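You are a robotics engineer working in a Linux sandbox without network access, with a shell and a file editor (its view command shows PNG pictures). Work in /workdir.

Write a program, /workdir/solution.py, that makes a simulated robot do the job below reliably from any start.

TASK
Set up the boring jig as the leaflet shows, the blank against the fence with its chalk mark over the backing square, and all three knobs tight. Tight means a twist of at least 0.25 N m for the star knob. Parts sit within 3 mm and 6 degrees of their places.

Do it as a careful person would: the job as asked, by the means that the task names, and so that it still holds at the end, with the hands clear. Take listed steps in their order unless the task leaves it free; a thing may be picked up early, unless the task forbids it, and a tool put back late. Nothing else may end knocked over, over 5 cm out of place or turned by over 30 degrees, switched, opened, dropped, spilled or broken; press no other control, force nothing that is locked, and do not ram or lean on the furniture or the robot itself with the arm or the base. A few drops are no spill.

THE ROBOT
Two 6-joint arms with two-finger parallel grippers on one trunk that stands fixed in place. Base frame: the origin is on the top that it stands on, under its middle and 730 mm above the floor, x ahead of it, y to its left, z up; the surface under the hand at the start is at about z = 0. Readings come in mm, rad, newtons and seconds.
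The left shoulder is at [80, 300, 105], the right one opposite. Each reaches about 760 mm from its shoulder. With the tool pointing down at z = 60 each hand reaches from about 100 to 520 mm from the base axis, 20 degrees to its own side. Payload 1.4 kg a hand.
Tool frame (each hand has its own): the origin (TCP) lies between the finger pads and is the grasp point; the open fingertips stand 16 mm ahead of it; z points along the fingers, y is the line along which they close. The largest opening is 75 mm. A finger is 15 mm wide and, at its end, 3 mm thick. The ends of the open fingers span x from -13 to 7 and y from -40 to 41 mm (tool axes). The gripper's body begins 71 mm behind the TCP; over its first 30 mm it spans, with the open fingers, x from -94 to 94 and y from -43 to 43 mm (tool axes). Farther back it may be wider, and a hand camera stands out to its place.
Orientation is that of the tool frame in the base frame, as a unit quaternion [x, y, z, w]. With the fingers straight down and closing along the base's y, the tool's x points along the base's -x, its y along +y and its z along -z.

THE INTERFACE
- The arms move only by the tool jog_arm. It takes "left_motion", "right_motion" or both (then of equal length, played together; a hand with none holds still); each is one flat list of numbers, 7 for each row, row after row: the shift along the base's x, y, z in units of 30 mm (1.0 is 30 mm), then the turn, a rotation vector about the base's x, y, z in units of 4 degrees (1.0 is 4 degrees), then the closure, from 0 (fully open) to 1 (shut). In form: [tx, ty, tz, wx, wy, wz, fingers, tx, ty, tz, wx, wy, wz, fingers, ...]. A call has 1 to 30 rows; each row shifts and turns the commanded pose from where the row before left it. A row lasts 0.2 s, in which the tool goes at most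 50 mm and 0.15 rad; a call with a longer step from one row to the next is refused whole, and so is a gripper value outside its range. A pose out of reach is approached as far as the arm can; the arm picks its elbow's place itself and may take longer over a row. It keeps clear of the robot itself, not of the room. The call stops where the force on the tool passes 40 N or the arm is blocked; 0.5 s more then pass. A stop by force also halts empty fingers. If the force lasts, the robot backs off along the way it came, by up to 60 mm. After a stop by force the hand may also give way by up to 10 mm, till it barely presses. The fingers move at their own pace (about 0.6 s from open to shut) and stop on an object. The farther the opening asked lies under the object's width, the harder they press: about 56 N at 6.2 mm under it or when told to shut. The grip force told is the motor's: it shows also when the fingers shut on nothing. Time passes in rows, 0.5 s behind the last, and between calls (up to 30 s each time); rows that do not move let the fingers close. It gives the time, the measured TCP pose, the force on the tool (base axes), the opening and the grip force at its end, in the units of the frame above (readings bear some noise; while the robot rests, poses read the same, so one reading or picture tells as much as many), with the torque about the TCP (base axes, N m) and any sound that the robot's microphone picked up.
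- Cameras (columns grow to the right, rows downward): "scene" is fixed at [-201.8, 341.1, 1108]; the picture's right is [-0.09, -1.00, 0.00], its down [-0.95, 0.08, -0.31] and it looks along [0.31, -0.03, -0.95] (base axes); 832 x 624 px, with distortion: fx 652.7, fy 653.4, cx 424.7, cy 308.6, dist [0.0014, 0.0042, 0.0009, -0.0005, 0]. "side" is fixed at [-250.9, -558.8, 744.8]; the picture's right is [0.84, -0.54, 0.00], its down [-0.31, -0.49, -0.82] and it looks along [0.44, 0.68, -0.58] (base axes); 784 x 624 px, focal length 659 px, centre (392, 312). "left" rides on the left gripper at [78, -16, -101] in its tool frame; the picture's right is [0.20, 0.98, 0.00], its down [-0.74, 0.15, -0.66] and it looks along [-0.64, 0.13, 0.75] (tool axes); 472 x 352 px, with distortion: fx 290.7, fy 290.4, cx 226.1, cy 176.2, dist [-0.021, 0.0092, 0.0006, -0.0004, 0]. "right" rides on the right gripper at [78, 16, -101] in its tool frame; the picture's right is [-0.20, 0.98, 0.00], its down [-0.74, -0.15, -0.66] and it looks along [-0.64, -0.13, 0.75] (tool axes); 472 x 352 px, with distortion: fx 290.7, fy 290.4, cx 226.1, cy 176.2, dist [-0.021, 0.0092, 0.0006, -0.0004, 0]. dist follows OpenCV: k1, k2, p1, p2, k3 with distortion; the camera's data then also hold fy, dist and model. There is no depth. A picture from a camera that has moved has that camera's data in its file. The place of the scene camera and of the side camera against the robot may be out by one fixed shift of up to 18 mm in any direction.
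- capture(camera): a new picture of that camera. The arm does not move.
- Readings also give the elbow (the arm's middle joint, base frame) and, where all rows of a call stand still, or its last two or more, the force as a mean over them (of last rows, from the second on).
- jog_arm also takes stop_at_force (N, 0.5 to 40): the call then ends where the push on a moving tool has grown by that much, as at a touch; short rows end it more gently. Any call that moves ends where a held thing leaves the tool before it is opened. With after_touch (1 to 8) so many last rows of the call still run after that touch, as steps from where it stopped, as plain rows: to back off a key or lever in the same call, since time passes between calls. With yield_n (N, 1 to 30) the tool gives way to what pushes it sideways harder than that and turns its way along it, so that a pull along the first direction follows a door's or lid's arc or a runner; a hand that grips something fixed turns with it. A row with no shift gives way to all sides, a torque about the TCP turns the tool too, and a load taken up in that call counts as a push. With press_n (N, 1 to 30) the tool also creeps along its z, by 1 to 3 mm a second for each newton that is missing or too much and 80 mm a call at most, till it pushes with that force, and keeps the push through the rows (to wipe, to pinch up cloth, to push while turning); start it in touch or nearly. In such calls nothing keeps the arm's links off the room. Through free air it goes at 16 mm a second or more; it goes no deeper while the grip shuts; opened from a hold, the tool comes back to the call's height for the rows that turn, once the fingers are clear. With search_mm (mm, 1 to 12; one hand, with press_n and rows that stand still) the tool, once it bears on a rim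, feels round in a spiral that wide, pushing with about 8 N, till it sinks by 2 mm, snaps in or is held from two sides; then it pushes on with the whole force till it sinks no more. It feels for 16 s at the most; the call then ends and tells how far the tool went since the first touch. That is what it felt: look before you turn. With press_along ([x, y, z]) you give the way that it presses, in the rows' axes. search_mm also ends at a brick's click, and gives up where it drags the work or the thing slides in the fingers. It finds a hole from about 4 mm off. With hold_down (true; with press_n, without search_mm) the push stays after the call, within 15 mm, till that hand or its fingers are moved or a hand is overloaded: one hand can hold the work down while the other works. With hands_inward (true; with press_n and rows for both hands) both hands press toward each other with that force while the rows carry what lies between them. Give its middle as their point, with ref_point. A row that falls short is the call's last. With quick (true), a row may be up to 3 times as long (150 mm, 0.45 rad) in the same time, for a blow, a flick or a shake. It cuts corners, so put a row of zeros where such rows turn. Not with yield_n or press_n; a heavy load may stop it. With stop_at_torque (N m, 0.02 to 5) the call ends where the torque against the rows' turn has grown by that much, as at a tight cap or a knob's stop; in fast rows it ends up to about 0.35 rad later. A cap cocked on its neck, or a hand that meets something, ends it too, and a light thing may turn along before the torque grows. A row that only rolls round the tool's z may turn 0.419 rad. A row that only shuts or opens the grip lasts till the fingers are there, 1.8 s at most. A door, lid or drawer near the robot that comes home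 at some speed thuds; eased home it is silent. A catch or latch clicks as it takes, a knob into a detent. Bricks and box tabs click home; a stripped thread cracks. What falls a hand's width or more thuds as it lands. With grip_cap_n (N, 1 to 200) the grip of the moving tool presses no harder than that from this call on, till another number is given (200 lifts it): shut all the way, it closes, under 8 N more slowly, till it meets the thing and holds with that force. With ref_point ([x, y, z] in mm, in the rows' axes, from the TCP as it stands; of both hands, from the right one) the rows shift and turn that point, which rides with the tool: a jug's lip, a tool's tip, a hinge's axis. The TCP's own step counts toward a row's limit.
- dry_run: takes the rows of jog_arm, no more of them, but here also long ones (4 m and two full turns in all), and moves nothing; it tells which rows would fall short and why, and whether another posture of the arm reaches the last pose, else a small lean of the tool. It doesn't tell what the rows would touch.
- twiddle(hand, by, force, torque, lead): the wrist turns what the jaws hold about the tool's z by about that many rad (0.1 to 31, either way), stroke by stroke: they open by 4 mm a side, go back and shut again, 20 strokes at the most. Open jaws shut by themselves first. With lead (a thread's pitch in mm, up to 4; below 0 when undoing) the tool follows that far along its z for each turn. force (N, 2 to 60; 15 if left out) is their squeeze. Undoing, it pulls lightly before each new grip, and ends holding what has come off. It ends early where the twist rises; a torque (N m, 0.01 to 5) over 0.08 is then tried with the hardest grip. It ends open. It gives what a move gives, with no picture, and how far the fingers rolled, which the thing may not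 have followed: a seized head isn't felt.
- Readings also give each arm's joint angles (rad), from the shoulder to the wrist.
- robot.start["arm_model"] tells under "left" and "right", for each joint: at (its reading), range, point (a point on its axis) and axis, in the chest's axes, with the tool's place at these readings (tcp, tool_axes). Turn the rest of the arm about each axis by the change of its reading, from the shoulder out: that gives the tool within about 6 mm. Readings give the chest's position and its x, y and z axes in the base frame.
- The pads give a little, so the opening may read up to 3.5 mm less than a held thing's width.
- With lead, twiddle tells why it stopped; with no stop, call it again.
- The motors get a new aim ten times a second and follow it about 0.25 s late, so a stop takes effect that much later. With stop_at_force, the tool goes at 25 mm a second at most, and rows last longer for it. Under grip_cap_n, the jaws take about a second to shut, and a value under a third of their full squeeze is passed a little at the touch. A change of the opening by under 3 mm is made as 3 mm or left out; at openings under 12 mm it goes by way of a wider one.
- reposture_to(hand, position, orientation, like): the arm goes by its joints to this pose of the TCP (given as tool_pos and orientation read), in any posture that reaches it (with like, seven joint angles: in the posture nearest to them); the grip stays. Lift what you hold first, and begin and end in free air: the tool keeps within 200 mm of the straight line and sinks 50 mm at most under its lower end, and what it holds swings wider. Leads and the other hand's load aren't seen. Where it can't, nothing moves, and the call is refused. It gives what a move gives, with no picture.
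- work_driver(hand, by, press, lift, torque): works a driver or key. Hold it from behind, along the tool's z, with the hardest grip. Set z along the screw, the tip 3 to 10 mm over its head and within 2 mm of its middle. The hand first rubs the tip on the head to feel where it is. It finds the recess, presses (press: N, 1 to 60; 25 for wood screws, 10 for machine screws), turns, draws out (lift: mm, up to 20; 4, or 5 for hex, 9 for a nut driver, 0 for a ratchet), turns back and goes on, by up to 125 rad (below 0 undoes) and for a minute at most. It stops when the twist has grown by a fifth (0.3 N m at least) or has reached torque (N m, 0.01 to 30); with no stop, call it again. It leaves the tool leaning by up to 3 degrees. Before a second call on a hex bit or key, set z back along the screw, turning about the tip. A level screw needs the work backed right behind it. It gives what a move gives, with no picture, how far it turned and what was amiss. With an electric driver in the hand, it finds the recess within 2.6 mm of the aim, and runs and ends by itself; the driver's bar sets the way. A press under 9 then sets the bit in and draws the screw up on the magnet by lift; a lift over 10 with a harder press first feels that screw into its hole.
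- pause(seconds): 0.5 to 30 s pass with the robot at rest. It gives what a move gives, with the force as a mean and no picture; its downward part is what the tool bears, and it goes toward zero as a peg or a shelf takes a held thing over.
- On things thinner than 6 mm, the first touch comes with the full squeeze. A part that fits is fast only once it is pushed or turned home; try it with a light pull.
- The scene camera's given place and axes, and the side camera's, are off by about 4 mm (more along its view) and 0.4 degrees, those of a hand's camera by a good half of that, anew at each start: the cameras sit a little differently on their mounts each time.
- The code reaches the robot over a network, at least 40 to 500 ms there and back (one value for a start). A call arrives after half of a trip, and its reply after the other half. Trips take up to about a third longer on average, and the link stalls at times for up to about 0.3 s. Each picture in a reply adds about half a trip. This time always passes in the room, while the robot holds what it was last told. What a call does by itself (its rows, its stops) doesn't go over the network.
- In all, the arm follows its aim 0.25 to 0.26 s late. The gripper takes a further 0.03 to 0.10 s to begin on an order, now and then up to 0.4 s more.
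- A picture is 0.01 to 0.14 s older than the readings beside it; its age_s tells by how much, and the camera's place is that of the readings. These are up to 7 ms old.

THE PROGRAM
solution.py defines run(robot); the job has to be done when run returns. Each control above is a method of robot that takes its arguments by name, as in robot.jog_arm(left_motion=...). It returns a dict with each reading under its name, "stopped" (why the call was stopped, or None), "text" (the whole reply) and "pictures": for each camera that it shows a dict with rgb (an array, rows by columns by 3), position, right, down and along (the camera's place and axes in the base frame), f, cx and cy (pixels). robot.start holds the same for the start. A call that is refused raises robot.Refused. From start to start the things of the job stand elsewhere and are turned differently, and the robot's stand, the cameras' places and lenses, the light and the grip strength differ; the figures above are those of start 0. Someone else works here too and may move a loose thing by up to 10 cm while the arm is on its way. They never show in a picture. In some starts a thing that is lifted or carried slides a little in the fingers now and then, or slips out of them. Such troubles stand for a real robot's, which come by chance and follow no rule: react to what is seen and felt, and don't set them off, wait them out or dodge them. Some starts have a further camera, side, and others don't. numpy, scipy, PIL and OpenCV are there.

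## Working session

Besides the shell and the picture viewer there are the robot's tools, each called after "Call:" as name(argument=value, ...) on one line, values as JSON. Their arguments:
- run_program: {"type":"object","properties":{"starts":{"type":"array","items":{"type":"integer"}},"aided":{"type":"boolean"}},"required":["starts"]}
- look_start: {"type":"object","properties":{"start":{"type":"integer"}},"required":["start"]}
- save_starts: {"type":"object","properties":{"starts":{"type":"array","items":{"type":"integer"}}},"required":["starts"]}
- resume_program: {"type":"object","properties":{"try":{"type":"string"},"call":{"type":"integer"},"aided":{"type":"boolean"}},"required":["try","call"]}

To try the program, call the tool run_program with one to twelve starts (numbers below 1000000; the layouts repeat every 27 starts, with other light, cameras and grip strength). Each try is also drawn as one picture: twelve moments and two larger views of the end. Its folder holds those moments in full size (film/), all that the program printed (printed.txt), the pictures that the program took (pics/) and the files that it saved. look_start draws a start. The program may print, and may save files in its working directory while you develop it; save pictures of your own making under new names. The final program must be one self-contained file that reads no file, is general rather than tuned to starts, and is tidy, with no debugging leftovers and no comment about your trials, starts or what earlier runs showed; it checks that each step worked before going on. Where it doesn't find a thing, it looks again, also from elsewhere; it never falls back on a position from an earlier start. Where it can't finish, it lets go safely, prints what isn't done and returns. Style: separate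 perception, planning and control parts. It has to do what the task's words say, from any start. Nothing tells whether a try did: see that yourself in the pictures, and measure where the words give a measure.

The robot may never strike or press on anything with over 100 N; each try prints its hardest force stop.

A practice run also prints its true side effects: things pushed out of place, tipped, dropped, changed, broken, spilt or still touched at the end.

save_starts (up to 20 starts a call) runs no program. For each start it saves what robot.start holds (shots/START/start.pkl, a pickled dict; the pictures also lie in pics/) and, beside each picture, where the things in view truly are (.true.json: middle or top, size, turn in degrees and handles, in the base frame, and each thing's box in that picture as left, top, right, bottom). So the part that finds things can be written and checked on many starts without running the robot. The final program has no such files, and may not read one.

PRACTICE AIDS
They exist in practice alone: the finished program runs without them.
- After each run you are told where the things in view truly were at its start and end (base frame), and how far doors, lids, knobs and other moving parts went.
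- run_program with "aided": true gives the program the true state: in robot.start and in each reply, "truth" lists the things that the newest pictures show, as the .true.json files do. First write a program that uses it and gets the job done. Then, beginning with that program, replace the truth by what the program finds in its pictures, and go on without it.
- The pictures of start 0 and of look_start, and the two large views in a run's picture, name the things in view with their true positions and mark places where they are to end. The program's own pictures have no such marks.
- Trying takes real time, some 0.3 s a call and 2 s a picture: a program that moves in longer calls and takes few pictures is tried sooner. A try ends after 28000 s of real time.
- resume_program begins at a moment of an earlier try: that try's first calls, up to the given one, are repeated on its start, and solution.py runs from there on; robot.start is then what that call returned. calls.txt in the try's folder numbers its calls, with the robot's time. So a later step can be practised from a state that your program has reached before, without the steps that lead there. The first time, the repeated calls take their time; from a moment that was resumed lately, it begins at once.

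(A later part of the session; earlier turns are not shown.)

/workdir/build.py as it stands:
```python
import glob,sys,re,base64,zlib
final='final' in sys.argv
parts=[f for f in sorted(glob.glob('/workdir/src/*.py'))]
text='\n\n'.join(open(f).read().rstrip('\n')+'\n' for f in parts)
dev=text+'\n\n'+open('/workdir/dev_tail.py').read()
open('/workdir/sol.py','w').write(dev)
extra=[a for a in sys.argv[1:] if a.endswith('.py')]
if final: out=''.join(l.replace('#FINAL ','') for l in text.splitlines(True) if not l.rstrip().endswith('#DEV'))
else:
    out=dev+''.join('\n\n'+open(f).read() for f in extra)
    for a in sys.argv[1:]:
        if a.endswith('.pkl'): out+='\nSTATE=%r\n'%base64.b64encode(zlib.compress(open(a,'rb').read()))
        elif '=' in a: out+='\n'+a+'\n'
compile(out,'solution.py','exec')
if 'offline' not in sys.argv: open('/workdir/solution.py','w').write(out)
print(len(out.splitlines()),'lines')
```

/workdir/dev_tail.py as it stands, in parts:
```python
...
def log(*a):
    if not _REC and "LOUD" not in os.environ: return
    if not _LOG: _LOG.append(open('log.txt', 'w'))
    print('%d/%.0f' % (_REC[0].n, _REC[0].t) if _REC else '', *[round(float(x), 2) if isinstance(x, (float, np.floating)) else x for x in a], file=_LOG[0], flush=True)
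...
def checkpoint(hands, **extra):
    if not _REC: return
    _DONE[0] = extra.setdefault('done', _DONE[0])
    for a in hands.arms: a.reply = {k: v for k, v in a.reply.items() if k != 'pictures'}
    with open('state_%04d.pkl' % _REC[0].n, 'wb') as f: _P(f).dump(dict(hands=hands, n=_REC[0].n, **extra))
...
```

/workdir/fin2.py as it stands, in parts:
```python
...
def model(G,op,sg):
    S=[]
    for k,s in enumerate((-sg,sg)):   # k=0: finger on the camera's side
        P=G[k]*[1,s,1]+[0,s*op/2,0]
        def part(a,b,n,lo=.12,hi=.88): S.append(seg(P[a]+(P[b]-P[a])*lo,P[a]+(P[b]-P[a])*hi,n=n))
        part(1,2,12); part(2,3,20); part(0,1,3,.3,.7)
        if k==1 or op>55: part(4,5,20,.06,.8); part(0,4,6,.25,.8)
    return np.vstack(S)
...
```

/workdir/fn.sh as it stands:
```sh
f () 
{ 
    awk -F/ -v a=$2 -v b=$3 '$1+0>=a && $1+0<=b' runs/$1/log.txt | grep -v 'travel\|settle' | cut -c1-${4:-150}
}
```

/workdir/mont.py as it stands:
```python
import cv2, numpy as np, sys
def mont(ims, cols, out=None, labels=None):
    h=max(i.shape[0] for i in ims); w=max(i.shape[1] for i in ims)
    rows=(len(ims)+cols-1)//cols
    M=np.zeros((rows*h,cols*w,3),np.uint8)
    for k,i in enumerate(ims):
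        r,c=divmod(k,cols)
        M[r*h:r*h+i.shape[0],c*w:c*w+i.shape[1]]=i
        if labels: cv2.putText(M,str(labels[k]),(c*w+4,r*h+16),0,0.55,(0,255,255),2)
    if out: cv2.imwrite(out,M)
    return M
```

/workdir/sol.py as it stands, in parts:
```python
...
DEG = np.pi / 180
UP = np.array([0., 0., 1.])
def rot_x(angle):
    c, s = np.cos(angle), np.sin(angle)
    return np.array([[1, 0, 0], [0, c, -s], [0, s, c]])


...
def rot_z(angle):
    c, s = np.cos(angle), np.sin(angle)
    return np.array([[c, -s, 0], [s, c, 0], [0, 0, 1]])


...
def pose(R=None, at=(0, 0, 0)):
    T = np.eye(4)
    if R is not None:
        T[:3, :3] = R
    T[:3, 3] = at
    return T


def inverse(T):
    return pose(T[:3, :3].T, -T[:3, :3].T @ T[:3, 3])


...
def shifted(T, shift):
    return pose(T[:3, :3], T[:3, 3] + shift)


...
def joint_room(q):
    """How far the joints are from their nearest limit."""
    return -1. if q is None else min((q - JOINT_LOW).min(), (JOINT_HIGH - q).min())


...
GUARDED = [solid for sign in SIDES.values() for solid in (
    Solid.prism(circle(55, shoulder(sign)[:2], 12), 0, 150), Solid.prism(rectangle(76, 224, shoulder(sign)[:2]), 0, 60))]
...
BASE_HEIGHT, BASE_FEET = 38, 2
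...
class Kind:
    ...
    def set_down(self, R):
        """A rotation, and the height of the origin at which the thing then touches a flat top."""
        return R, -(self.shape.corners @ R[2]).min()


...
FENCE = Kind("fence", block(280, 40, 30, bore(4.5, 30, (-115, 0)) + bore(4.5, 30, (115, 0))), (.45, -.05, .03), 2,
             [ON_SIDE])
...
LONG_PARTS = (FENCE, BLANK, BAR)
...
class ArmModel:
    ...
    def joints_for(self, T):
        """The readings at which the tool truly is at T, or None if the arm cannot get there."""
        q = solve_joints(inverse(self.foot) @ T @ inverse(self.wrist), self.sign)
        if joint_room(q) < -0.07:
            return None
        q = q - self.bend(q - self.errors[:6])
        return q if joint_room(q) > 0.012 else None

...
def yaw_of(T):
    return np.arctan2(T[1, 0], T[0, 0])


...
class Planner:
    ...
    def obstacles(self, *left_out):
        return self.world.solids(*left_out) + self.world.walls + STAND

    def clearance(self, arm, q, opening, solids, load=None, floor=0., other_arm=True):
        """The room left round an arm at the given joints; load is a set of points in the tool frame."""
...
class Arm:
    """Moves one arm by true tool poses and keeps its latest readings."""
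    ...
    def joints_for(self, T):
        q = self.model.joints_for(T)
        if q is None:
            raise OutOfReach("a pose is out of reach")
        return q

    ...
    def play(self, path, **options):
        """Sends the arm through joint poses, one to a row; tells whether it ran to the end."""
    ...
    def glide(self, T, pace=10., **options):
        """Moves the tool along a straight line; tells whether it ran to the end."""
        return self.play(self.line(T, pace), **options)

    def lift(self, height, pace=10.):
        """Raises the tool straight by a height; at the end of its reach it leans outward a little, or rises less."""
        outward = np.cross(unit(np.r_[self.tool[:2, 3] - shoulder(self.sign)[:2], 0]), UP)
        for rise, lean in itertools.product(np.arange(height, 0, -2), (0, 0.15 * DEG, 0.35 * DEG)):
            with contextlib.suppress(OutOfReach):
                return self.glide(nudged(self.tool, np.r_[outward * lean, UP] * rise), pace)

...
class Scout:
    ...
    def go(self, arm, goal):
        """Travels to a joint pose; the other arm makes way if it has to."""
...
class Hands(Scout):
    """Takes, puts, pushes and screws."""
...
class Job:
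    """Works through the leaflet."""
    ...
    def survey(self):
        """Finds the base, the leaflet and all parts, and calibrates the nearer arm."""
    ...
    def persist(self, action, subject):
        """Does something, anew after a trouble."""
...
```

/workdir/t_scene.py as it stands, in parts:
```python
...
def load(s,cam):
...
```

```bash
cd /workdir && cp mont.py old/; (timeout 570 python3 old/t_plan.py $(seq 0 13) > pl_old_a.txt 2>&1 &); timeout 570 python3 old/t_plan.py $(seq 14 26) > pl_old_b.txt 2>&1; sleep 30; cat pl_old_a.txt pl_old_b.txt > pl_old.txt; wc -l pl_old.txt; diff <(sed 's/ [0-9]*$//' pl_old.txt) <(sed 's/ [0-9]*$//' pl_new.txt) | cut -c1-260
```

```text
27 pl_old.txt
```

```bash
cd /workdir && cat > x_drop.py <<'E'
_DROP = [False]; _SIDE = [False]; _RNG = np.random.default_rng(int(time.time() * 1000) % 100000 + os.getpid())
_arrive = Arm.arrive
def _drop(self, q):
    self.asked_opening = min(self.width + 16, 75); self.play([q])
    self.asked_opening = 0; self.play([q])
def arrive(self, path):
    if self.load and _DROP[0]:
        _DROP[0] = False
        k = int(_RNG.integers(0, min(len(path), 12)))
        if k: self.play(path[:k])
        log('DROP', self.load.kind.name, k, len(path), (self.tool @ self.held)[:3, 3])
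        _drop(self, path[k]); path = path[k:]
    return _arrive(self, path)
Arm.arrive = arrive
_hover = Hands.hover
def hover(self, plan):
    arm = plan.arm
    if _SIDE[0]:
        _SIDE[0] = False; kind = arm.load.kind; B = self.world.base.T
        spots = [(plan.origin, 0.), (B @ pose(at=(0, 4, 0) if kind is FENCE else (-85, -48, 0)), BASE_HEIGHT)]
        options = [(T, f, s, up, yaw) for up in (12, 22, 32) for T, f in (spots if _RNG.random() < .6 else spots[::-1]) for s in _RNG.permutation([-1, 1]) for yaw in (0, np.pi)]
        for T, floor, s, up, yaw in options:
            R = rot_z(yaw_of(T) + yaw) @ rot_x(s * 72 * DEG)
            tool = pose(R, (*T[:2, 3], floor + kind.set_down(R)[1] + up)) @ inverse(arm.held)
            q = arm.model.joints_for(tool); q2 = arm.model.joints_for(shifted(tool, UP * 40))
            if q is not None and q2 is not None and joint_room(q) > .05 and self.planner.clearance(arm, q, arm.width + 16, self.planner.obstacles() + GUARDED, arm.load_points, other_arm=False) > 5:
                self.go(arm, q); log('DROP side', kind.name, floor, up, (arm.tool @ arm.held)[:3, 3])
                arm.asked_opening = min(arm.width + 16, 75); arm.play([arm.aim_joints])
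                with contextlib.suppress(Trouble): arm.glide(arm.tool @ pose(at=(0, 0, -35)), 12)
                arm.lift(40)
                arm.held = inverse(arm.tool) @ pose(rot_z(yaw_of(T) + yaw), (*T[:2, 3], 90))
                arm.asked_opening = 0; arm.play([arm.aim_joints])
                break
    return _hover(self, plan)
Hands.hover = hover
Hands.tighten = lambda self, knob, seat: None
Job.ATTEMPTS = 6
def work(self):
    self.survey()
    for step in self.steps:
        checkpoint(self.hands, done=self.done); log('STEP', step.name); self.planner.shunned.clear()
        _SIDE[0] = step.kind in LONG_PARTS and _RNG.random() < .75
        _DROP[0] = not _SIDE[0] and (step.kind in LONG_PARTS or _RNG.random() < .4)
        try: self.persist(self.fit, step)
        except Trouble as t:
            log('FAILED', step.name, t); print('FAILED', step.name, t)
            if step.kind is FENCE: return
        self.done += 1
Job.work = work
import builtins
def print(*a, **k):
    if not str(a[0]).startswith('Trying'): builtins.print(*a, **k)
E
cat dev_tail.py | head -60; cat t_drop.py; python3 build.py x_drop.py && cp -r src src_035
```

```text
import sys, pickle, io, time, base64, zlib, os
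np.set_printoptions(linewidth=200, suppress=True, precision=2)
_LOG = []; _REC = []; SKIP = (); LIMIT = 3600
def log(*a):
    if not _REC and "LOUD" not in os.environ: return
    if not _LOG: _LOG.append(open('log.txt', 'w'))
    print('%d/%.0f' % (_REC[0].n, _REC[0].t) if _REC else '', *[round(float(x), 2) if isinstance(x, (float, np.floating)) else x for x in a], file=_LOG[0], flush=True)
def show(T): return np.r_[T[:3, 3], np.degrees(turn_of(T[:3, :3]))]
def keep(name, *data):
    if _REC: pickle.dump(data, open(name + '.pkl', 'wb'))
def overlay(view, things, zoom=1.5, others=()):
    im = cv2.resize(view.rgb[..., ::-1], None, fx=zoom, fy=zoom, interpolation=cv2.INTER_CUBIC)
    for c in cv2.findContours(view.hidden.astype(np.uint8), cv2.RETR_LIST, cv2.CHAIN_APPROX_SIMPLE)[0]:
        cv2.polylines(im, [(c * zoom).astype(np.int32)], True, (255, 128, 0), 1)
    for k, (shape, T) in enumerate(things):
        uv = visible_edges(view, shape, T, others)[1]
        for p in uv: cv2.circle(im, tuple(np.round(((p + .5) * zoom - .5) * 16).astype(int).tolist()), 10, ((0, 255, 0), (0, 0, 255))[k % 2], -1, cv2.LINE_AA, 4)
    return im
def snap(view, name, things, others=()):
    if _REC:
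        cv2.imwrite('o_%04d_%s.jpg' % (_REC[0].n, name), overlay(view, things, 1.5, others))
        pickle.dump((view.T, view.focal, view.centre, view.lens, view.bench_colour, cv2.imencode('.png', view.rgb)[1], cv2.imencode('.png', view.hidden)[1], [T for _, T in things]), open('v_%04d_%s.pkl' % (_REC[0].n, name), 'wb'))
class Rec:
    def __init__(s, robot, n=0): s._r = robot; s.n = n; s.t = 0; s.start = robot.start; s.Refused = robot.Refused; _REC[:] = [s]
    def __getattr__(s, k):
        f = getattr(s._r, k)
        def g(**a):
            if s.t > LIMIT: raise SystemExit
            r = f(**a); s.n += 1; s.t = r.get('time', s.t); return r
        return g
class _P(pickle.Pickler):
    def persistent_id(s, o):
        if isinstance(o, Rec): return 'robot'
        if isinstance(o, Kind): return 'kind ' + o.name
        if isinstance(o, type) and globals().get(o.__name__) is o and o.__module__ == Kind.__module__: return 'class ' + o.__name__
class _U(pickle.Unpickler):
    def persistent_load(s, i):
        if i == 'robot': return _REC[0] if _REC else None
        if i[:5] == 'class': return globals()[i[6:]]
        return next(k for k in list(globals().values()) if isinstance(k, Kind) and k.name == i[5:])
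_DONE = [0]
def checkpoint(hands, **extra):
    if not _REC: return
    _DONE[0] = extra.setdefault('done', _DONE[0])
    for a in hands.arms: a.reply = {k: v for k, v in a.reply.items() if k != 'pictures'}
    with open('state_%04d.pkl' % _REC[0].n, 'wb') as f: _P(f).dump(dict(hands=hands, n=_REC[0].n, **extra))
def restore(robot, blob):
    Rec(robot); d = _U(io.BytesIO(zlib.decompress(base64.b64decode(blob)))).load(); _REC[0].n = d['n']
    job = Job.__new__(Job); h = job.hands = d['hands']; job.world, job.eyes, job.planner = h.world, h.eyes, h.planner
    job.parts = {}; job.steps = leaflet_steps(); job.done = _DONE[0] = d['done']
    return job, d
_run = run
def run(robot):
    try:
        if 'STATE' in globals():
            job, d = restore(robot, STATE)
            return experiment(job, d) if 'experiment' in globals() else job.work()
        _run(Rec(robot))
    except SystemExit: log('exit')
    except Exception:
import glob,re,sys
for f in sorted(glob.glob('runs/%s_*/log.txt'%sys.argv[1])):
    steps=[]
    for l in open(f):
        if ' STEP ' in l: steps.append([l.split()[0].split('/')[0]+' '+l.split('STEP')[1].strip(),'',[],False])
        elif not steps: continue
        elif ' DROP ' in l: steps[-1][1]=l.split()[0].split('/')[0]+' '+l[l.index('['):].strip()
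        elif 'TROUBLE' in l and 'slipped' not in l: steps[-1][2].append(l.split('/')[0]+':'+re.sub('the |is ','',l.split('TROUBLE')[1].strip())[-22:])
        elif 'FAILED' in l: steps[-1][3]=True
    for s in steps:
        if s[3] or (len(s[2])>1 and len(sys.argv)>2): print(f[9:-8],'FAIL' if s[3] else 'ok',s[0],'| drop',s[1],'|',' '.join(s[2]))
3000 lines
```

Call:
run_program(starts=[1,2,3,4,5,8,9,12,14,15,22,24])

```text
start 1: the program ran to its end; ended at 1207 s after 637 calls; force stops 0; side effects: none; picture: runs/035_start1/film.png
truly, at the start (base frame, mm): backing square middle [277.0, -305.0, 6.0], turned -44.0 degrees; beech fence middle [431.0, -70.0, 15.0], turned -94.0 degrees; washer middle [343.0, 238.0, 25.0], turned -99.0 degrees; stop pin middle [18.0, 91.0, 18.0], turned 26.0 degrees; washer middle [293.0, 246.0, 25.0], turned -99.0 degrees; stop pin middle [119.0, 66.0, 18.0], turned -4.0 degrees; opener blank middle [280.0, -423.0, 11.0], turned 127.0 degrees; heel block middle [14.0, -101.0, 13.0], turned 135.0 degrees; clamp bar middle [403.0, -302.0, 7.0], turned 81.0 degrees; star knob middle [485.0, 201.0, 12.0], turned 155.0 degrees; star knob middle [405.0, 144.0, 27.0], turned 163.0 degrees; star knob middle [328.0, 161.0, 27.0], turned 35.0 degrees; knob board middle [345.0, 205.0, 14.0], turned -99.0 degrees; stop holder middle [208.0, 185.0, 10.0], turned -90.0 degrees; cross screwdriver middle [338.0, -525.0, 15.0], turned 0.0 degrees; jig leaflet middle [612.0, -109.0, 133.0], turned -93.0 degrees
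truly, at the end (base frame, mm): backing square middle [288.0, -20.0, 32.0], turned 0.0 degrees; beech fence middle [331.0, -50.0, 53.0], turned -90.0 degrees; washer middle [331.0, -165.0, 70.0], turned -144.0 degrees; stop pin middle [288.0, -131.0, 40.0], turned -19.0 degrees; washer middle [331.0, 65.0, 70.0], turned -128.0 degrees; stop pin middle [288.0, 21.0, 40.0], turned 12.0 degrees; opener blank middle [288.0, -56.0, 49.0], turned -90.0 degrees; heel block middle [209.0, -85.0, 47.0], turned 90.0 degrees; clamp bar middle [243.0, -86.0, 67.0], turned 90.0 degrees; star knob middle [331.0, 65.0, 89.0], turned 61.0 degrees; star knob middle [331.0, -165.0, 89.0], turned 1.0 degrees; star knob middle [243.0, -85.0, 92.0], turned -60.0 degrees; cross screwdriver middle [338.0, -525.0, 15.0], turned 0.0 degrees; knob board middle [345.0, 205.0, 14.0], turned -99.0 degrees; cast opener middle [258.0, -615.0, 17.0], turned 0.0 degrees; stop holder middle [208.0, 185.0, 10.0], turned -90.0 degrees
The jig is set up.

start 2: the program ran to its end; ended at 3127 s after 982 calls; force stops 0; side effects: none; picture: runs/035_start2/film.png
truly, at the start (base frame, mm): backing square middle [101.0, 163.0, 6.0], turned -95.0 degrees; beech fence middle [441.0, 340.0, 15.0], turned -90.0 degrees; washer middle [372.0, 624.0, 25.0], turned -79.0 degrees; stop pin middle [195.0, 752.0, 18.0], turned 61.0 degrees; washer middle [323.0, 615.0, 25.0], turned -79.0 degrees; stop pin middle [175.0, 682.0, 18.0], turned 148.0 degrees; opener blank middle [159.0, -35.0, 11.0], turned -122.0 degrees; heel block middle [266.0, 137.0, 13.0], turned -104.0 degrees; clamp bar middle [356.0, 128.0, 7.0], turned 158.0 degrees; star knob middle [472.0, 642.0, 14.0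], turned -102.0 degrees; star knob middle [443.0, 572.0, 27.0], turned -79.0 degrees; star knob middle [384.0, 561.0, 27.0], turned -79.0 degrees; stop holder middle [208.0, 585.0, 10.0], turned -90.0 degrees; cross screw middle [463.0, -298.0, 24.0], turned -90.0 degrees; cross screw middle [463.0, -342.0, 24.0], turned -90.0 degrees; screw block middle [463.0, -320.0, 11.0], turned -90.0 degrees
truly, at the end (base frame, mm): backing square middle [288.0, 380.0, 32.0], turned 0.0 degrees; beech fence middle [332.0, 350.0, 53.0], turned -90.0 degrees; stop pin middle [288.0, 421.0, 40.0], turned 32.0 degrees; washer middle [331.0, 465.0, 70.0], turned -94.0 degrees; stop pin middle [288.0, 269.0, 40.0], turned 74.0 degrees; opener blank middle [289.0, 345.0, 49.0], turned -90.0 degrees; heel block middle [208.0, 316.0, 47.0], turned -90.0 degrees; clamp bar middle [243.0, 315.0, 67.0], turned -90.0 degrees; star knob middle [243.0, 315.0, 92.0], turned 121.0 degrees; star knob middle [331.0, 235.0, 89.0], turned -119.0 degrees; star knob middle [331.0, 465.0, 89.0], turned -119.0 degrees; stop holder middle [207.0, 586.0, 10.0], turned -91.0 degrees; jig base middle [278.0, 350.0, 41.0], turned -90.0 degrees; oak backboard middle [318.0, -450.0, 41.0], turned -90.0 degrees; notched catcher side middle [288.0, -677.0, 36.0], turned -90.0 degrees; knob board middle [386.0, 594.0, 14.0], turned -79.0 degrees
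FAILED right washer no washer is to be seen
The jig is set up.

start 3: the program ran to its end; ended at 3611 s after 789 calls; force stops 0; side effects: none; picture: runs/035_start3/film.png
truly, at the start (base frame, mm): backing square middle [228.0, 183.0, 6.0], turned 49.0 degrees; beech fence middle [439.0, 396.0, 15.0], turned -88.0 degrees; washer middle [333.0, 726.0, 25.0], turned -92.0 degrees; stop pin middle [146.0, 607.0, 18.0], turned 28.0 degrees; washer middle [283.0, 728.0, 25.0], turned -92.0 degrees; stop pin middle [107.0, 726.0, 18.0], turned 156.0 degrees; opener blank middle [239.0, 77.0, 11.0], turned -168.0 degrees; heel block middle [116.0, 525.0, 13.0], turned -15.0 degrees; clamp bar middle [474.0, 186.0, 7.0], turned -171.0 degrees; star knob middle [424.0, 777.0, 12.0], turned -156.0 degrees; star knob middle [468.0, 673.0, 12.0], turned -65.0 degrees; star knob middle [336.0, 681.0, 27.0], turned 178.0 degrees; cross screw middle [463.0, -242.0, 24.0], turned -90.0 degrees; thumb nut middle [463.0, -353.0, 23.0], turned -90.0 degrees; oak backboard middle [318.0, -350.0, 41.0], turned -90.0 degrees; screw block middle [463.0, -220.0, 11.0], turned -90.0 degrees
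truly, at the end (base frame, mm): backing square middle [288.0, 480.0, 32.0], turned 90.0 degrees; beech fence middle [332.0, 451.0, 53.0], turned -90.0 degrees; washer middle [331.0, 565.0, 70.0], turned -121.0 degrees; stop pin middle [288.0, 369.0, 40.0], turned -32.0 degrees; washer middle [332.0, 336.0, 70.0], turned -152.0 degrees; stop pin middle [288.0, 521.0, 40.0], turned 111.0 degrees; opener blank middle [288.0, 445.0, 49.0], turned -90.0 degrees; heel block middle [208.0, 415.0, 47.0], turned -90.0 degrees; clamp bar middle [242.0, 415.0, 67.0], turned -90.0 degrees; star knob middle [332.0, 335.0, 89.0], turned 61.0 degrees; star knob middle [511.0, 662.0, 22.0], turned -145.0 degrees; star knob middle [331.0, 565.0, 89.0], turned -59.0 degrees; cross screw middle [463.0, -242.0, 24.0], turned -90.0 degrees; thumb nut middle [463.0, -353.0, 23.0], turned -90.0 degrees; oak backboard middle [318.0, -350.0, 41.0], turned -90.0 degrees; screw block middle [463.0, -220.0, 11.0], turned -90.0 degrees

start 4: the program ran to its end; ended at 1117 s after 570 calls; force stops 0; side effects: none; picture: runs/035_start4/film.png
truly, at the start (base frame, mm): backing square middle [145.0, -103.0, 6.0], turned -134.0 degrees; beech fence middle [408.0, 181.0, 15.0], turned -90.0 degrees; washer middle [333.0, 441.0, 25.0], turned -85.0 degrees; stop pin middle [104.0, 117.0, 18.0], turned 71.0 degrees; washer middle [284.0, 436.0, 25.0], turned -85.0 degrees; stop pin middle [129.0, 461.0, 18.0], turned 135.0 degrees; opener blank middle [274.0, -133.0, 11.0], turned -33.0 degrees; heel block middle [352.0, -225.0, 13.0], turned -9.0 degrees; clamp bar middle [415.0, -38.0, 7.0], turned 7.0 degrees; star knob middle [470.0, 449.0, 12.0], turned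 177.0 degrees; star knob middle [391.0, 421.0, 27.0], turned 52.0 degrees; star knob middle [305.0, 353.0, 27.0], turned -73.0 degrees; cross screwdriver middle [338.0, -325.0, 15.0], turned 0.0 degrees; knob board middle [344.0, 410.0, 14.0], turned -85.0 degrees; jig base middle [278.0, 150.0, 41.0], turned -90.0 degrees; cast opener middle [258.0, -415.0, 17.0], turned 0.0 degrees
truly, at the end (base frame, mm): backing square middle [289.0, 181.0, 32.0], turned -90.0 degrees; beech fence middle [333.0, 150.0, 53.0], turned -91.0 degrees; washer middle [331.0, 35.0, 70.0], turned -159.0 degrees; stop pin middle [288.0, 69.0, 40.0], turned 27.0 degrees; washer middle [333.0, 265.0, 70.0], turned -130.0 degrees; stop pin middle [290.0, 221.0, 40.0], turned -70.0 degrees; opener blank middle [290.0, 145.0, 49.0], turned -91.0 degrees; heel block middle [210.0, 116.0, 47.0], turned 90.0 degrees; clamp bar middle [245.0, 115.0, 67.0], turned 90.0 degrees; star knob middle [332.0, 35.0, 89.0], turned -179.0 degrees; star knob middle [244.0, 116.0, 92.0], turned -119.0 degrees; star knob middle [334.0, 265.0, 90.0], turned -55.0 degrees; stop holder middle [208.0, 385.0, 10.0], turned -90.0 degrees; cast opener middle [258.0, -415.0, 17.0], turned 0.0 degrees; knob board middle [344.0, 409.0, 14.0], turned -85.0 degrees; cross screwdriver middle [338.0, -325.0, 15.0], turned 0.0 degrees
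The jig is set up.

start 5: the program ran to its end; ended at 3606 s after 1999 calls; force stops 0; side effects: none; picture: runs/035_start5/film.png
truly, at the start (base frame, mm): backing square middle [29.0, -155.0, 6.0], turned 169.0 degrees; beech fence middle [369.0, -21.0, 15.0], turned -87.0 degrees; washer middle [267.0, 298.0, 25.0], turned -91.0 degrees; stop pin middle [387.0, 168.0, 18.0], turned -171.0 degrees; washer middle [217.0, 299.0, 25.0], turned -91.0 degrees; stop pin middle [101.0, -6.0, 18.0], turned -149.0 degrees; opener blank middle [224.0, -303.0, 11.0], turned -145.0 degrees; heel block middle [435.0, -237.0, 13.0], turned 25.0 degrees; clamp bar middle [364.0, -322.0, 7.0], turned -77.0 degrees; star knob middle [408.0, 286.0, 12.0], turned 141.0 degrees; star knob middle [326.0, 233.0, 27.0], turned -91.0 degrees; star knob middle [266.0, 234.0, 27.0], turned -91.0 degrees; knob board middle [275.0, 266.0, 14.0], turned -91.0 degrees; cross screwdriver middle [288.0, -475.0, 15.0], turned 0.0 degrees; stop holder middle [158.0, 235.0, 10.0], turned -90.0 degrees; jig leaflet middle [561.0, 26.0, 133.0], turned -89.0 degrees
truly, at the end (base frame, mm): backing square middle [238.0, 30.0, 32.0], turned -90.0 degrees; beech fence middle [280.0, 0.0, 53.0], turned -90.0 degrees; washer middle [281.0, 115.0, 70.0], turned -137.0 degrees; stop pin middle [238.0, 71.0, 40.0], turned 99.0 degrees; washer middle [258.0, 233.0, 41.0], turned -104.0 degrees; stop pin middle [178.0, -104.0, 48.0], turned 180.0 degrees; opener blank middle [224.0, -303.0, 11.0], turned -145.0 degrees; heel block middle [435.0, -237.0, 13.0], turned 25.0 degrees; clamp bar middle [364.0, -322.0, 7.0], turned -77.0 degrees; star knob middle [281.0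, -115.0, 89.0], turned -179.0 degrees; star knob middle [281.0, 115.0, 89.0], turned -180.0 degrees; star knob middle [266.0, 234.0, 27.0], turned -91.0 degrees; jig base middle [227.0, 0.0, 41.0], turned -90.0 degrees; knob board middle [275.0, 266.0, 14.0], turned -91.0 degrees; stop holder middle [158.0, 235.0, 10.0], turned -90.0 degrees; cross screwdriver middle [288.0, -475.0, 15.0], turned 0.0 degrees
FAILED right washer no washer is to be seen

start 8: the program ran to its end; ended at 2336 s after 921 calls; force stops 0; side effects: none; picture: runs/035_start8/film.png
truly, at the start (base frame, mm): backing square middle [210.0, -255.0, 6.0], turned -68.0 degrees; beech fence middle [457.0, -110.0, 15.0], turned -92.0 degrees; washer middle [319.0, 227.0, 25.0], turned -82.0 degrees; stop pin middle [141.0, 56.0, 18.0], turned -75.0 degrees; washer middle [269.0, 220.0, 25.0], turned -82.0 degrees; stop pin middle [140.0, -3.0, 18.0], turned -118.0 degrees; opener blank middle [215.0, -388.0, 11.0], turned 124.0 degrees; heel block middle [371.0, -330.0, 13.0], turned -137.0 degrees; clamp bar middle [85.0, -84.0, 7.0], turned 140.0 degrees; star knob middle [466.0, 238.0, 12.0], turned -60.0 degrees; star knob middle [467.0, 159.0, 12.0], turned -47.0 degrees; star knob middle [328.0, 163.0, 27.0], turned -82.0 degrees; knob board middle [331.0, 196.0, 14.0], turned -82.0 degrees; stop holder middle [208.0, 185.0, 10.0], turned -90.0 degrees; jig leaflet middle [602.0, -151.0, 133.0], turned -91.0 degrees; cross screwdriver middle [338.0, -525.0, 15.0], turned 0.0 degrees
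truly, at the end (base frame, mm): backing square middle [288.0, -20.0, 32.0], turned -90.0 degrees; beech fence middle [332.0, -50.0, 53.0], turned -90.0 degrees; washer middle [331.0, 64.0, 72.0], turned -112.0 degrees; stop pin middle [288.0, 21.0, 40.0], turned -55.0 degrees; washer middle [317.0, 75.0, 70.0], turned -123.0 degrees; stop pin middle [177.0, 9.0, 10.0], turned 175.0 degrees; opener blank middle [289.0, -57.0, 49.0], turned -90.0 degrees; heel block middle [209.0, -86.0, 47.0], turned -90.0 degrees; clamp bar middle [244.0, -86.0, 67.0], turned 90.0 degrees; star knob middle [332.0, 65.0, 89.0], turned -170.0 degrees; star knob middle [153.0, 38.0, 15.0], turned 118.0 degrees; star knob middle [332.0, -165.0, 89.0], turned 122.0 degrees; cross screwdriver middle [338.0, -525.0, 15.0], turned 0.0 degrees; cast opener middle [258.0, -615.0, 17.0], turned 0.0 degrees; knob board middle [331.0, 196.0, 14.0], turned -82.0 degrees; stop holder middle [208.0, 185.0, 10.0], turned -90.0 degrees
FAILED right washer no washer is to be seen
FAILED right stop pin no grasp reaches the stop pin
FAILED clamp star knob the star knob is not under the hand
The jig is set up.

start 9: the program ran to its end; ended at 1551 s after 665 calls; force stops 0; side effects: none; picture: runs/035_start9/film.png
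truly, at the start (base frame, mm): backing square middle [7.0, -146.0, 6.0], turned -93.0 degrees; beech fence middle [430.0, -70.0, 15.0], turned -98.0 degrees; washer middle [348.0, 235.0, 25.0], turned -94.0 degrees; stop pin middle [517.0, 251.0, 18.0], turned -57.0 degrees; washer middle [298.0, 239.0, 25.0], turned -94.0 degrees; stop pin middle [358.0, 341.0, 18.0], turned -14.0 degrees; opener blank middle [309.0, -308.0, 11.0], turned 16.0 degrees; heel block middle [81.0, -56.0, 13.0], turned 171.0 degrees; clamp bar middle [260.0, -425.0, 7.0], turned 47.0 degrees; star knob middle [422.0, 230.0, 27.0], turned 101.0 degrees; star knob middle [444.0, 158.0, 14.0], turned 66.0 degrees; star knob middle [302.0, 165.0, 27.0], turned 22.0 degrees; knob board middle [354.0, 203.0, 14.0], turned -94.0 degrees; stop holder middle [208.0, 185.0, 10.0], turned -90.0 degrees; cross screwdriver middle [338.0, -525.0, 15.0], turned 0.0 degrees; jig base middle [278.0, -50.0, 41.0], turned -90.0 degrees
truly, at the end (base frame, mm): backing square middle [289.0, -19.0, 32.0], turned -90.0 degrees; beech fence middle [332.0, -49.0, 53.0], turned -90.0 degrees; washer middle [333.0, 65.0, 70.0], turned -125.0 degrees; stop pin middle [289.0, 22.0, 40.0], turned -57.0 degrees; washer middle [332.0, -165.0, 70.0], turned -30.0 degrees; stop pin middle [288.0, -130.0, 40.0], turned -89.0 degrees; opener blank middle [230.0, 33.0, 49.0], turned 60.0 degrees; heel block middle [210.0, -84.0, 47.0], turned -90.0 degrees; clamp bar middle [244.0, -84.0, 65.0], turned 90.0 degrees; star knob middle [332.0, -165.0, 89.0], turned -59.0 degrees; star knob middle [244.0, -84.0, 92.0], turned 1.0 degrees; star knob middle [333.0, 65.0, 89.0], turned -119.0 degrees; cross screwdriver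 middle [338.0, -525.0, 15.0], turned 0.0 degrees; cast opener middle [258.0, -615.0, 17.0], turned 0.0 degrees; knob board middle [354.0, 203.0, 14.0], turned -94.0 degrees; stop holder middle [208.0, 185.0, 10.0], turned -90.0 degrees
FAILED blank the blank has moved
The jig is set up.

start 12: the program ran to its end; ended at 1218 s after 626 calls; force stops 0; side effects: none; picture: runs/035_start12/film.png
truly, at the start (base frame, mm): backing square middle [104.0, 86.0, 6.0], turned 21.0 degrees; beech fence middle [423.0, 250.0, 15.0], turned -90.0 degrees; washer middle [335.0, 527.0, 25.0], turned -90.0 degrees; stop pin middle [481.0, 288.0, 18.0], turned 86.0 degrees; washer middle [285.0, 527.0, 25.0], turned -90.0 degrees; stop pin middle [281.0, 604.0, 18.0], turned 111.0 degrees; opener blank middle [174.0, -65.0, 11.0], turned -14.0 degrees; heel block middle [366.0, -25.0, 13.0], turned -144.0 degrees; clamp bar middle [313.0, -133.0, 7.0], turned -100.0 degrees; star knob middle [484.0, 522.0, 12.0], turned 124.0 degrees; star knob middle [464.0, 446.0, 12.0], turned -141.0 degrees; star knob middle [289.0, 468.0, 27.0], turned -113.0 degrees; cross screwdriver middle [338.0, -225.0, 15.0], turned 0.0 degrees; stop holder middle [208.0, 485.0, 10.0], turned -90.0 degrees; screw block middle [463.0, -420.0, 11.0], turned -90.0 degrees; cast opener middle [258.0, -315.0, 17.0], turned 0.0 degrees
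truly, at the end (base frame, mm): backing square middle [288.0, 280.0, 32.0], turned 90.0 degrees; beech fence middle [332.0, 250.0, 53.0], turned -90.0 degrees; washer middle [332.0, 365.0, 70.0], turned -120.0 degrees; stop pin middle [288.0, 169.0, 40.0], turned 112.0 degrees; washer middle [331.0, 134.0, 70.0], turned -97.0 degrees; stop pin middle [288.0, 321.0, 40.0], turned 139.0 degrees; opener blank middle [289.0, 245.0, 49.0], turned -90.0 degrees; heel block middle [209.0, 215.0, 47.0], turned -91.0 degrees; clamp bar middle [243.0, 214.0, 67.0], turned -90.0 degrees; star knob middle [332.0, 365.0, 89.0], turned -60.0 degrees; star knob middle [331.0, 135.0, 89.0], turned 61.0 degrees; star knob middle [243.0, 215.0, 92.0], turned 121.0 degrees; stop holder middle [208.0, 485.0, 10.0], turned -90.0 degrees; cast opener middle [258.0, -315.0, 17.0], turned 0.0 degrees; oak backboard middle [318.0, -550.0, 41.0], turned -90.0 degrees; knob board middle [343.0, 495.0, 14.0], turned -90.0 degrees
The jig is set up.

start 14: the program ran to its end; ended at 1398 s after 742 calls; force stops 0; side effects: none; picture: runs/035_start14/film.png
truly, at the start (base frame, mm): backing square middle [28.0, -135.0, 6.0], turned 160.0 degrees; beech fence middle [362.0, 2.0, 15.0], turned -91.0 degrees; washer middle [280.0, 278.0, 25.0], turned -84.0 degrees; stop pin middle [30.0, 128.0, 18.0], turned -93.0 degrees; washer middle [231.0, 273.0, 25.0], turned -84.0 degrees; stop pin middle [48.0, -65.0, 18.0], turned 76.0 degrees; opener blank middle [279.0, -271.0, 11.0], turned -4.0 degrees; heel block middle [416.0, -70.0, 13.0], turned -85.0 degrees; clamp bar middle [440.0, -310.0, 7.0], turned 40.0 degrees; star knob middle [351.0, 362.0, 12.0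], turned 112.0 degrees; star knob middle [394.0, 215.0, 13.0], turned -8.0 degrees; star knob middle [249.0, 201.0, 27.0], turned 99.0 degrees; knob board middle [292.0, 247.0, 14.0], turned -84.0 degrees; cross screwdriver middle [288.0, -475.0, 15.0], turned 0.0 degrees; stop holder middle [158.0, 235.0, 10.0], turned -90.0 degrees; jig leaflet middle [569.0, 3.0, 133.0], turned -91.0 degrees
truly, at the end (base frame, mm): backing square middle [238.0, 30.0, 32.0], turned 180.0 degrees; beech fence middle [282.0, 0.0, 53.0], turned -90.0 degrees; washer middle [282.0, -115.0, 70.0], turned -145.0 degrees; stop pin middle [238.0, 71.0, 40.0], turned 168.0 degrees; washer middle [281.0, 114.0, 70.0], turned -113.0 degrees; stop pin middle [238.0, -81.0, 40.0], turned 137.0 degrees; opener blank middle [239.0, -4.0, 49.0], turned -90.0 degrees; heel block middle [159.0, -36.0, 47.0], turned -90.0 degrees; clamp bar middle [193.0, -35.0, 67.0], turned 90.0 degrees; star knob middle [281.0, 115.0, 89.0], turned -60.0 degrees; star knob middle [282.0, -115.0, 89.0], turned -179.0 degrees; star knob middle [193.0, -35.0, 92.0], turned 1.0 degrees; cross screwdriver middle [288.0, -475.0, 15.0], turned 0.0 degrees; cast opener middle [208.0, -565.0, 17.0], turned 0.0 degrees; stop holder middle [158.0, 235.0, 10.0], turned -90.0 degrees; knob board middle [292.0, 248.0, 14.0], turned -84.0 degrees
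The jig is set up.

start 15: the program ran to its end; ended at 1959 s after 880 calls; force stops 0; side effects: none; picture: runs/035_start15/film.png
truly, at the start (base frame, mm): backing square middle [145.0, -77.0, 6.0], turned 12.0 degrees; beech fence middle [451.0, 219.0, 15.0], turned -85.0 degrees; washer middle [350.0, 487.0, 25.0], turned -85.0 degrees; stop pin middle [26.0, 479.0, 18.0], turned -97.0 degrees; washer middle [300.0, 483.0, 25.0], turned -85.0 degrees; stop pin middle [493.0, 440.0, 18.0], turned -2.0 degrees; opener blank middle [209.0, -180.0, 11.0], turned -17.0 degrees; heel block middle [126.0, 123.0, 13.0], turned -117.0 degrees; clamp bar middle [432.0, 13.0, 7.0], turned -145.0 degrees; star knob middle [396.0, 534.0, 14.0], turned 177.0 degrees; star knob middle [439.0, 458.0, 27.0], turned -172.0 degrees; star knob middle [355.0, 424.0, 27.0], turned -85.0 degrees; cross screwdriver middle [338.0, -275.0, 15.0], turned 0.0 degrees; cast opener middle [258.0, -365.0, 17.0], turned 0.0 degrees; cross screw middle [463.0, -448.0, 24.0], turned -90.0 degrees; screw block middle [463.0, -470.0, 11.0], turned -90.0 degrees
truly, at the end (base frame, mm): backing square middle [288.0, 230.0, 32.0], turned 90.0 degrees; beech fence middle [331.0, 200.0, 53.0], turned -90.0 degrees; washer middle [332.0, 84.0, 70.0], turned -144.0 degrees; stop pin middle [288.0, 271.0, 40.0], turned 158.0 degrees; washer middle [331.0, 315.0, 70.0], turned -114.0 degrees; stop pin middle [378.0, 145.0, 10.0], turned -15.0 degrees; opener blank middle [229.0, 97.0, 49.0], turned 0.0 degrees; heel block middle [203.0, 162.0, 51.0], turned -91.0 degrees; clamp bar middle [217.0, 295.0, 45.0], turned -147.0 degrees; star knob middle [243.0, 165.0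, 92.0], turned 60.0 degrees; star knob middle [331.0, 315.0, 89.0], turned 121.0 degrees; star knob middle [331.0, 85.0, 89.0], turned 121.0 degrees; stop holder middle [208.0, 435.0, 10.0], turned -90.0 degrees; cast opener middle [258.0, -365.0, 17.0], turned 0.0 degrees; knob board middle [360.0, 455.0, 14.0], turned -85.0 degrees; oak backboard middle [318.0, -600.0, 41.0], turned -90.0 degrees
FAILED right stop pin no grasp reaches the stop pin
FAILED heel block the heel block has moved
FAILED blank the blank has moved
FAILED clamp bar the clamp bar does not go into its place
The jig is set up.

start 22: the program ran to its end; ended at 1622 s after 704 calls; force stops 0; side effects: none; picture: runs/035_start22/film.png
truly, at the start (base frame, mm): backing square middle [73.0, 77.0, 6.0], turned -107.0 degrees; beech fence middle [423.0, 150.0, 15.0], turned -90.0 degrees; washer middle [326.0, 459.0, 25.0], turned -84.0 degrees; stop pin middle [149.0, 241.0, 18.0], turned 167.0 degrees; washer middle [276.0, 454.0, 25.0], turned -84.0 degrees; stop pin middle [149.0, 104.0, 18.0], turned -170.0 degrees; opener blank middle [304.0, -139.0, 11.0], turned 138.0 degrees; heel block middle [111.0, -125.0, 13.0], turned 10.0 degrees; clamp bar middle [403.0, -104.0, 7.0], turned 3.0 degrees; star knob middle [470.0, 475.0, 12.0], turned 68.0 degrees; star knob middle [450.0, 401.0, 12.0], turned 52.0 degrees; star knob middle [333.0, 396.0, 27.0], turned -84.0 degrees; cross screwdriver middle [338.0, -325.0, 15.0], turned 0.0 degrees; knob board middle [337.0, 428.0, 14.0], turned -84.0 degrees; jig base middle [278.0, 150.0, 41.0], turned -90.0 degrees; cast opener middle [258.0, -415.0, 17.0], turned 0.0 degrees
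truly, at the end (base frame, mm): backing square middle [289.0, 180.0, 32.0], turned 0.0 degrees; beech fence middle [333.0, 150.0, 53.0], turned -90.0 degrees; washer middle [334.0, 264.0, 70.0], turned -129.0 degrees; stop pin middle [112.0, 271.0, 18.0], turned 45.0 degrees; washer middle [332.0, 35.0, 70.0], turned 149.0 degrees; stop pin middle [290.0, 221.0, 40.0], turned -123.0 degrees; opener blank middle [290.0, 145.0, 49.0], turned -90.0 degrees; heel block middle [210.0, 116.0, 47.0], turned 90.0 degrees; clamp bar middle [244.0, 115.0, 67.0], turned -90.0 degrees; star knob middle [332.0, 35.0, 89.0], turned -179.0 degrees; star knob middle [333.0, 265.0, 89.0], turned -179.0 degrees; star knob middle [244.0, 115.0, 92.0], turned 61.0 degrees; stop holder middle [208.0, 385.0, 10.0], turned -90.0 degrees; cast opener middle [258.0, -415.0, 17.0], turned 0.0 degrees; knob board middle [337.0, 429.0, 14.0], turned -84.0 degrees; cross screwdriver middle [338.0, -325.0, 15.0], turned 0.0 degrees
FAILED right stop pin no grasp reaches the stop pin
The jig is set up.

start 24: the program ran to its end; ended at 1818 s after 763 calls; force stops 0; side effects: none; picture: runs/035_start24/film.png
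truly, at the start (base frame, mm): backing square middle [60.0, 129.0, 6.0], turned 26.0 degrees; beech fence middle [420.0, 370.0, 15.0], turned -94.0 degrees; washer middle [371.0, 671.0, 25.0], turned -107.0 degrees; stop pin middle [102.0, 486.0, 18.0], turned -144.0 degrees; washer middle [323.0, 686.0, 25.0], turned -107.0 degrees; stop pin middle [15.0, 573.0, 18.0], turned 12.0 degrees; opener blank middle [360.0, 50.0, 11.0], turned -30.0 degrees; heel block middle [419.0, 155.0, 13.0], turned 101.0 degrees; clamp bar middle [262.0, 166.0, 7.0], turned -92.0 degrees; star knob middle [437.0, 694.0, 14.0], turned 164.0 degrees; star knob middle [435.0, 615.0, 27.0], turned 93.0 degrees; star knob middle [310.0, 595.0, 27.0], turned 177.0 degrees; cross screw middle [463.0, -298.0, 24.0], turned -90.0 degrees; cross screw middle [463.0, -342.0, 24.0], turned -90.0 degrees; screw block middle [463.0, -320.0, 11.0], turned -90.0 degrees; jig base middle [278.0, 350.0, 41.0], turned -90.0 degrees
truly, at the end (base frame, mm): backing square middle [288.0, 380.0, 32.0], turned 180.0 degrees; beech fence middle [332.0, 350.0, 53.0], turned -90.0 degrees; washer middle [331.0, 465.0, 73.0], turned -137.0 degrees; stop pin middle [288.0, 269.0, 40.0], turned 155.0 degrees; washer middle [332.0, 465.0, 70.0], turned -135.0 degrees; stop pin middle [288.0, 421.0, 40.0], turned -49.0 degrees; opener blank middle [288.0, 345.0, 49.0], turned -90.0 degrees; heel block middle [209.0, 315.0, 47.0], turned 90.0 degrees; clamp bar middle [242.0, 315.0, 67.0], turned -90.0 degrees; star knob middle [243.0, 315.0, 92.0], turned 1.0 degrees; star knob middle [331.0, 465.0, 89.0], turned 1.0 degrees; star knob middle [332.0, 235.0, 89.0], turned 61.0 degrees; oak backboard middle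 [318.0, -450.0, 41.0], turned -90.0 degrees; stop holder middle [208.0, 585.0, 10.0], turned -90.0 degrees; jig base middle [278.0, 350.0, 41.0], turned -90.0 degrees; notched catcher side middle [288.0, -677.0, 36.0], turned -90.0 degrees
FAILED right washer no washer is to be seen
The jig is set up.
```

```bash
cd /workdir && cp final_034.py solution.py; python3 t_drop.py 035 all | cut -c1-260; grep -h "DROP side" runs/035_*/log.txt | wc -l; grep -c CRASH runs/035_*/log.txt | grep -v ':0'
```

```text
start1 ok 495 blank | drop 505 [ 288.03 -429.61   69.46] | 515:blank has moved 519:blank has moved
start12 ok 280 right stop pin | drop  | 285:top pin not under hand 299:stop pin has moved 362:top pin not under hand
start15 FAIL 245 right stop pin | drop 255 [447.87 257.83 121.98] | 286:grasp reaches stop pin 288:grasp reaches stop pin 290:grasp reaches stop pin 292:grasp reaches stop pin 294:grasp reaches stop pin
start15 FAIL 294 heel block | drop 304 [189.   151.19  85.17] | 314:heel block has moved 319:heel block has moved 323:heel block has moved 327:heel block has moved 331:heel block has moved
start15 FAIL 331 blank | drop 365 [279.28 -45.35 152.77] | 399:blank has moved 406:blank has moved 413:blank has moved 420:blank has moved 427:blank has moved
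start15 FAIL 427 clamp bar | drop  | 495: not go into its place 584: not go into its place 671: not go into its place 770: not go into its place 851: not go into its place
start2 FAIL 202 right washer | drop  | 259:no washer to be seen 317:no washer to be seen 374:no washer to be seen 431:no washer to be seen 488:no washer to be seen 545:no washer to be seen
start2 ok 779 clamp star knob | drop 790 [301.72 518.5  114.71] | 800: knob not where it was 855:o star knob to be seen 910:o star knob to be seen
start22 ok 115 left washer | drop 126 [331.54 293.77  89.87] | 136:asher not where it was 142:washer not under hand
start22 ok 168 right washer | drop 203 [352.13 356.92  72.87] | 172:washer not under hand 187:id not close on washer 213:washer not under hand
start22 FAIL 458 right stop pin | drop  | 460:grasp reaches stop pin 462:grasp reaches stop pin 464:grasp reaches stop pin 466:grasp reaches stop pin 468:grasp reaches stop pin 470:grasp reaches stop pin
start24 ok 80 left washer | drop 103 [328.8  466.62  92.64] | 93:id not close on washer 111:o grasp reaches washer 113:o grasp reaches washer 115:o grasp reaches washer
start24 FAIL 139 right washer | drop  | 143:asher not where it was 211:no washer to be seen 259:no washer to be seen 312:no washer to be seen 362:no washer to be seen 410:no washer to be seen
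start3 ok 154 left star knob | drop 166 [429.84 664.78  82.81] | 176: knob not where it was 244:hing on their way down
start3 ok 630 clamp star knob | drop  | 684:o star knob to be seen 738:o star knob to be seen
start5 FAIL 230 right washer | drop  | 291:no washer to be seen 352:no washer to be seen 411:no washer to be seen 471:no washer to be seen 528:no washer to be seen 589:no washer to be seen
start5 ok 857 right stop pin | drop 871 [115.66 -49.15 118.72] | 1252:s not get to its place 1365:grasp reaches stop pin 1820:s not get to its place
start8 ok 134 left washer | drop 145 [330.37  67.2   94.62] | 165:id not close on washer 169:asher not where it was
start8 FAIL 251 right washer | drop  | 263:asher not where it was 301:asher not where it was 356:no washer to be seen 411:no washer to be seen 466:no washer to be seen 522:no washer to be seen
start8 FAIL 685 right stop pin | drop 699 [173.52 -43.12 106.94] | 708:grasp reaches stop pin 711:grasp reaches stop pin 713:grasp reaches stop pin 715:grasp reaches stop pin 717:grasp reaches stop pin
start8 FAIL 854 clamp star knob | drop  | 858:ar knob not under hand 873:ar knob not under hand 877:ar knob not under hand 881:ar knob not under hand 893:hing on their way down 919:ar knob not under hand
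start9 FAIL 549 blank | drop 559 [ 295.63 -252.36   43.38] | 590:blank has moved 596:blank has moved 600:blank has moved 604:blank has moved 609:blank has moved
9
```

```bash
cd /workdir && . fn.sh; f 035_start9 559 600 170 | grep -v creep | head -90
```

```text
559/1283 DROP side blank 0.0 22 [ 295.63 -252.36   43.38]
563/1289 FREE HAND 0.0 Trouble('the blank has slipped')
565/1292 TROUBLE the blank has slipped 
567/1297     rest [0. 0. 1.] [   1.17    0.7     0.65  296.39 -233.21   10.52   -0.     -0.      1.  ]
567/1297   examine blank [1.17 0.7  0.65] [-1.4  18.74 -0.61  0.09  0.2  -3.34]
568/1297     dry run every row is in reach
569/1297     dry run every row is in reach
569/1297  plan right 24 12.11 55 False 0.0 [-85. -48.  11.]
571/1304     rest [0. 0. 1.] [   0.9     0.66    0.53  296.75 -233.65   11.27   -0.01   -0.      1.  ]
571/1304   examine blank [0.9  0.66 0.53] [ 0.36 -0.44  0.76  0.02  0.33  0.09]
576/1316     gripped 45.3 46 55.3
579/1323   in hand 0.58 343 [-0.09  0.2  -0.2 ] [-0.09  0.19 -0.23]
580/1326     lower [-2.37 -0.53  1.09] [-1.   0.4  1. ]
581/1329     lower [-2.36 -0.32  0.88] [-1.2  1.3  4.5]
588/1346     rest [0. 0. 1.] [  1.23   0.74   0.64 227.6   33.77  48.21  -0.    -0.     1.  ]
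588/1346   examine blank [1.23 0.74 0.64] [-2.99 -1.5  -0.99 -0.04  0.55  0.24]
588/1346   examine pin holder [0. 0. 0.] [0. 0. 0. 0. 0. 0.]
588/1346  plan left 0 3.2 61 True 20.5 [  4.5 -10.9  12.5]
590/1354     rest [0. 0. 1.] [  0.85   0.5    0.65 227.56  34.52  48.91  -0.    -0.     1.  ]
590/1354     rest [0. 1. 0.] [  0.12   0.27   0.17 282.6   73.83  61.25  -0.    -1.     0.  ]
590/1354     rest [ 0.  0. -1.] [  1.25   0.74   0.65 227.27  34.08  48.64   0.     0.    -1.  ]
590/1354   examine blank [1.25 0.74 0.65 0.85 0.5  0.65] [  -0.33    0.31    0.44  -91.42 -154.96    0.09]
590/1354   examine pin holder [0.98 0.73 0.55 0.4  0.33 0.47] [-0.94  0.77 -0.2   0.04 -0.01  0.34]
590/1354 TROUBLE the blank has moved 
592/1363     rest [0. 0. 1.] [  1.34   0.79   0.65 227.42  33.5   48.11   0.     0.    -1.  ]
592/1363   examine blank [1.34 0.79 0.65] [ 0.15 -0.59 -0.53 -0.01 -0.13  0.25]
592/1363   examine pin holder [0.41 0.71 0.59] [-0.79 -1.5  -0.15  0.01 -0.    0.66]
593/1363     dry run every row is in reach
594/1363     dry run right hand would fall short: row 3, 4, 5, 6, 7, 8, 9 (row 3: the arm would meet the other 
594/1363  plan left 180 3.45 55 False 0.0 [-85. -48.  11.]
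596/1371     rest [0. 0. 1.] [  1.27   0.75   0.65 227.13  33.84  48.92   0.    -0.    -1.  ]
596/1371   examine blank [1.27 0.75 0.65] [ -0.29   0.34   0.81  -0.36   0.08 179.82]
596/1371   examine pin holder [0.73 0.68 0.52 0.26 0.25 0.4 ] [-0.4   1.08 -1.01  0.03 -0.01  0.14]
596/1371 TROUBLE the blank has moved 
598/1378     rest [0. 0. 1.] [  1.25   0.75   0.65 226.83  33.8   47.76  -0.    -0.     1.  ]
598/1378   examine blank [1.25 0.75 0.65] [ -0.3   -0.04  -1.16 154.85 -91.52   0.3 ]
598/1378   examine pin holder [0.44 0.73 0.6 ] [-0.35 -1.95 -0.18  0.01 -0.    0.27]
598/1378  plan left 0 3.41 61 True 20.5 [  4.5 -10.9  12.5]
600/1386     rest [0. 0. 1.] [  0.82   0.49   0.65 226.88  34.02  48.94  -0.    -0.     1.  ]
600/1386     rest [0. 1. 0.] [  0.17   0.2    0.32 215.63 -12.44  60.93   0.     1.     0.  ]
600/1386     rest [ 0.  0. -1.] [  1.24   0.74   0.65 226.68  33.75  48.62  -0.    -0.    -1.  ]
600/1386   examine blank [1.24 0.74 0.65 0.82 0.49 0.65] [  -0.15   -0.04    0.86 -154.68   91.7    -0.13]
600/1386   examine pin holder [0.91 0.72 0.54 0.34 0.3  0.45] [ 0.14  0.16 -0.29  0.04 -0.01 -0.26]
600/1386 TROUBLE the blank has moved 
```

```bash
cd /workdir && cat m.py | head -20; python3 m.py 4 0.5 035_start9:567,571,588,590 035_start15:397,399,404,406 035_start1:513,515,519,521
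```

```text
import sys,glob,cv2
from mont import mont
# m.py cols scale run:call ...
cols=int(sys.argv[1]); sc=float(sys.argv[2]); ims=[];lab=[]
for a in sys.argv[3:]:
    r,c=a.split(':')
    for k in c.split(','):
        for f in sorted(glob.glob('runs/%s/o_%04d_*.jpg'%(r,int(k))))[:1]:
            im=cv2.imread(f); s=sc*708/im.shape[1]; ims.append(cv2.resize(im,(int(708*sc),int(528*sc)),interpolation=cv2.INTER_AREA)); lab.append(r[4:]+' '+f.split('/o_')[1][:-4])
mont(ims,cols,'v/a.png',lab)
```

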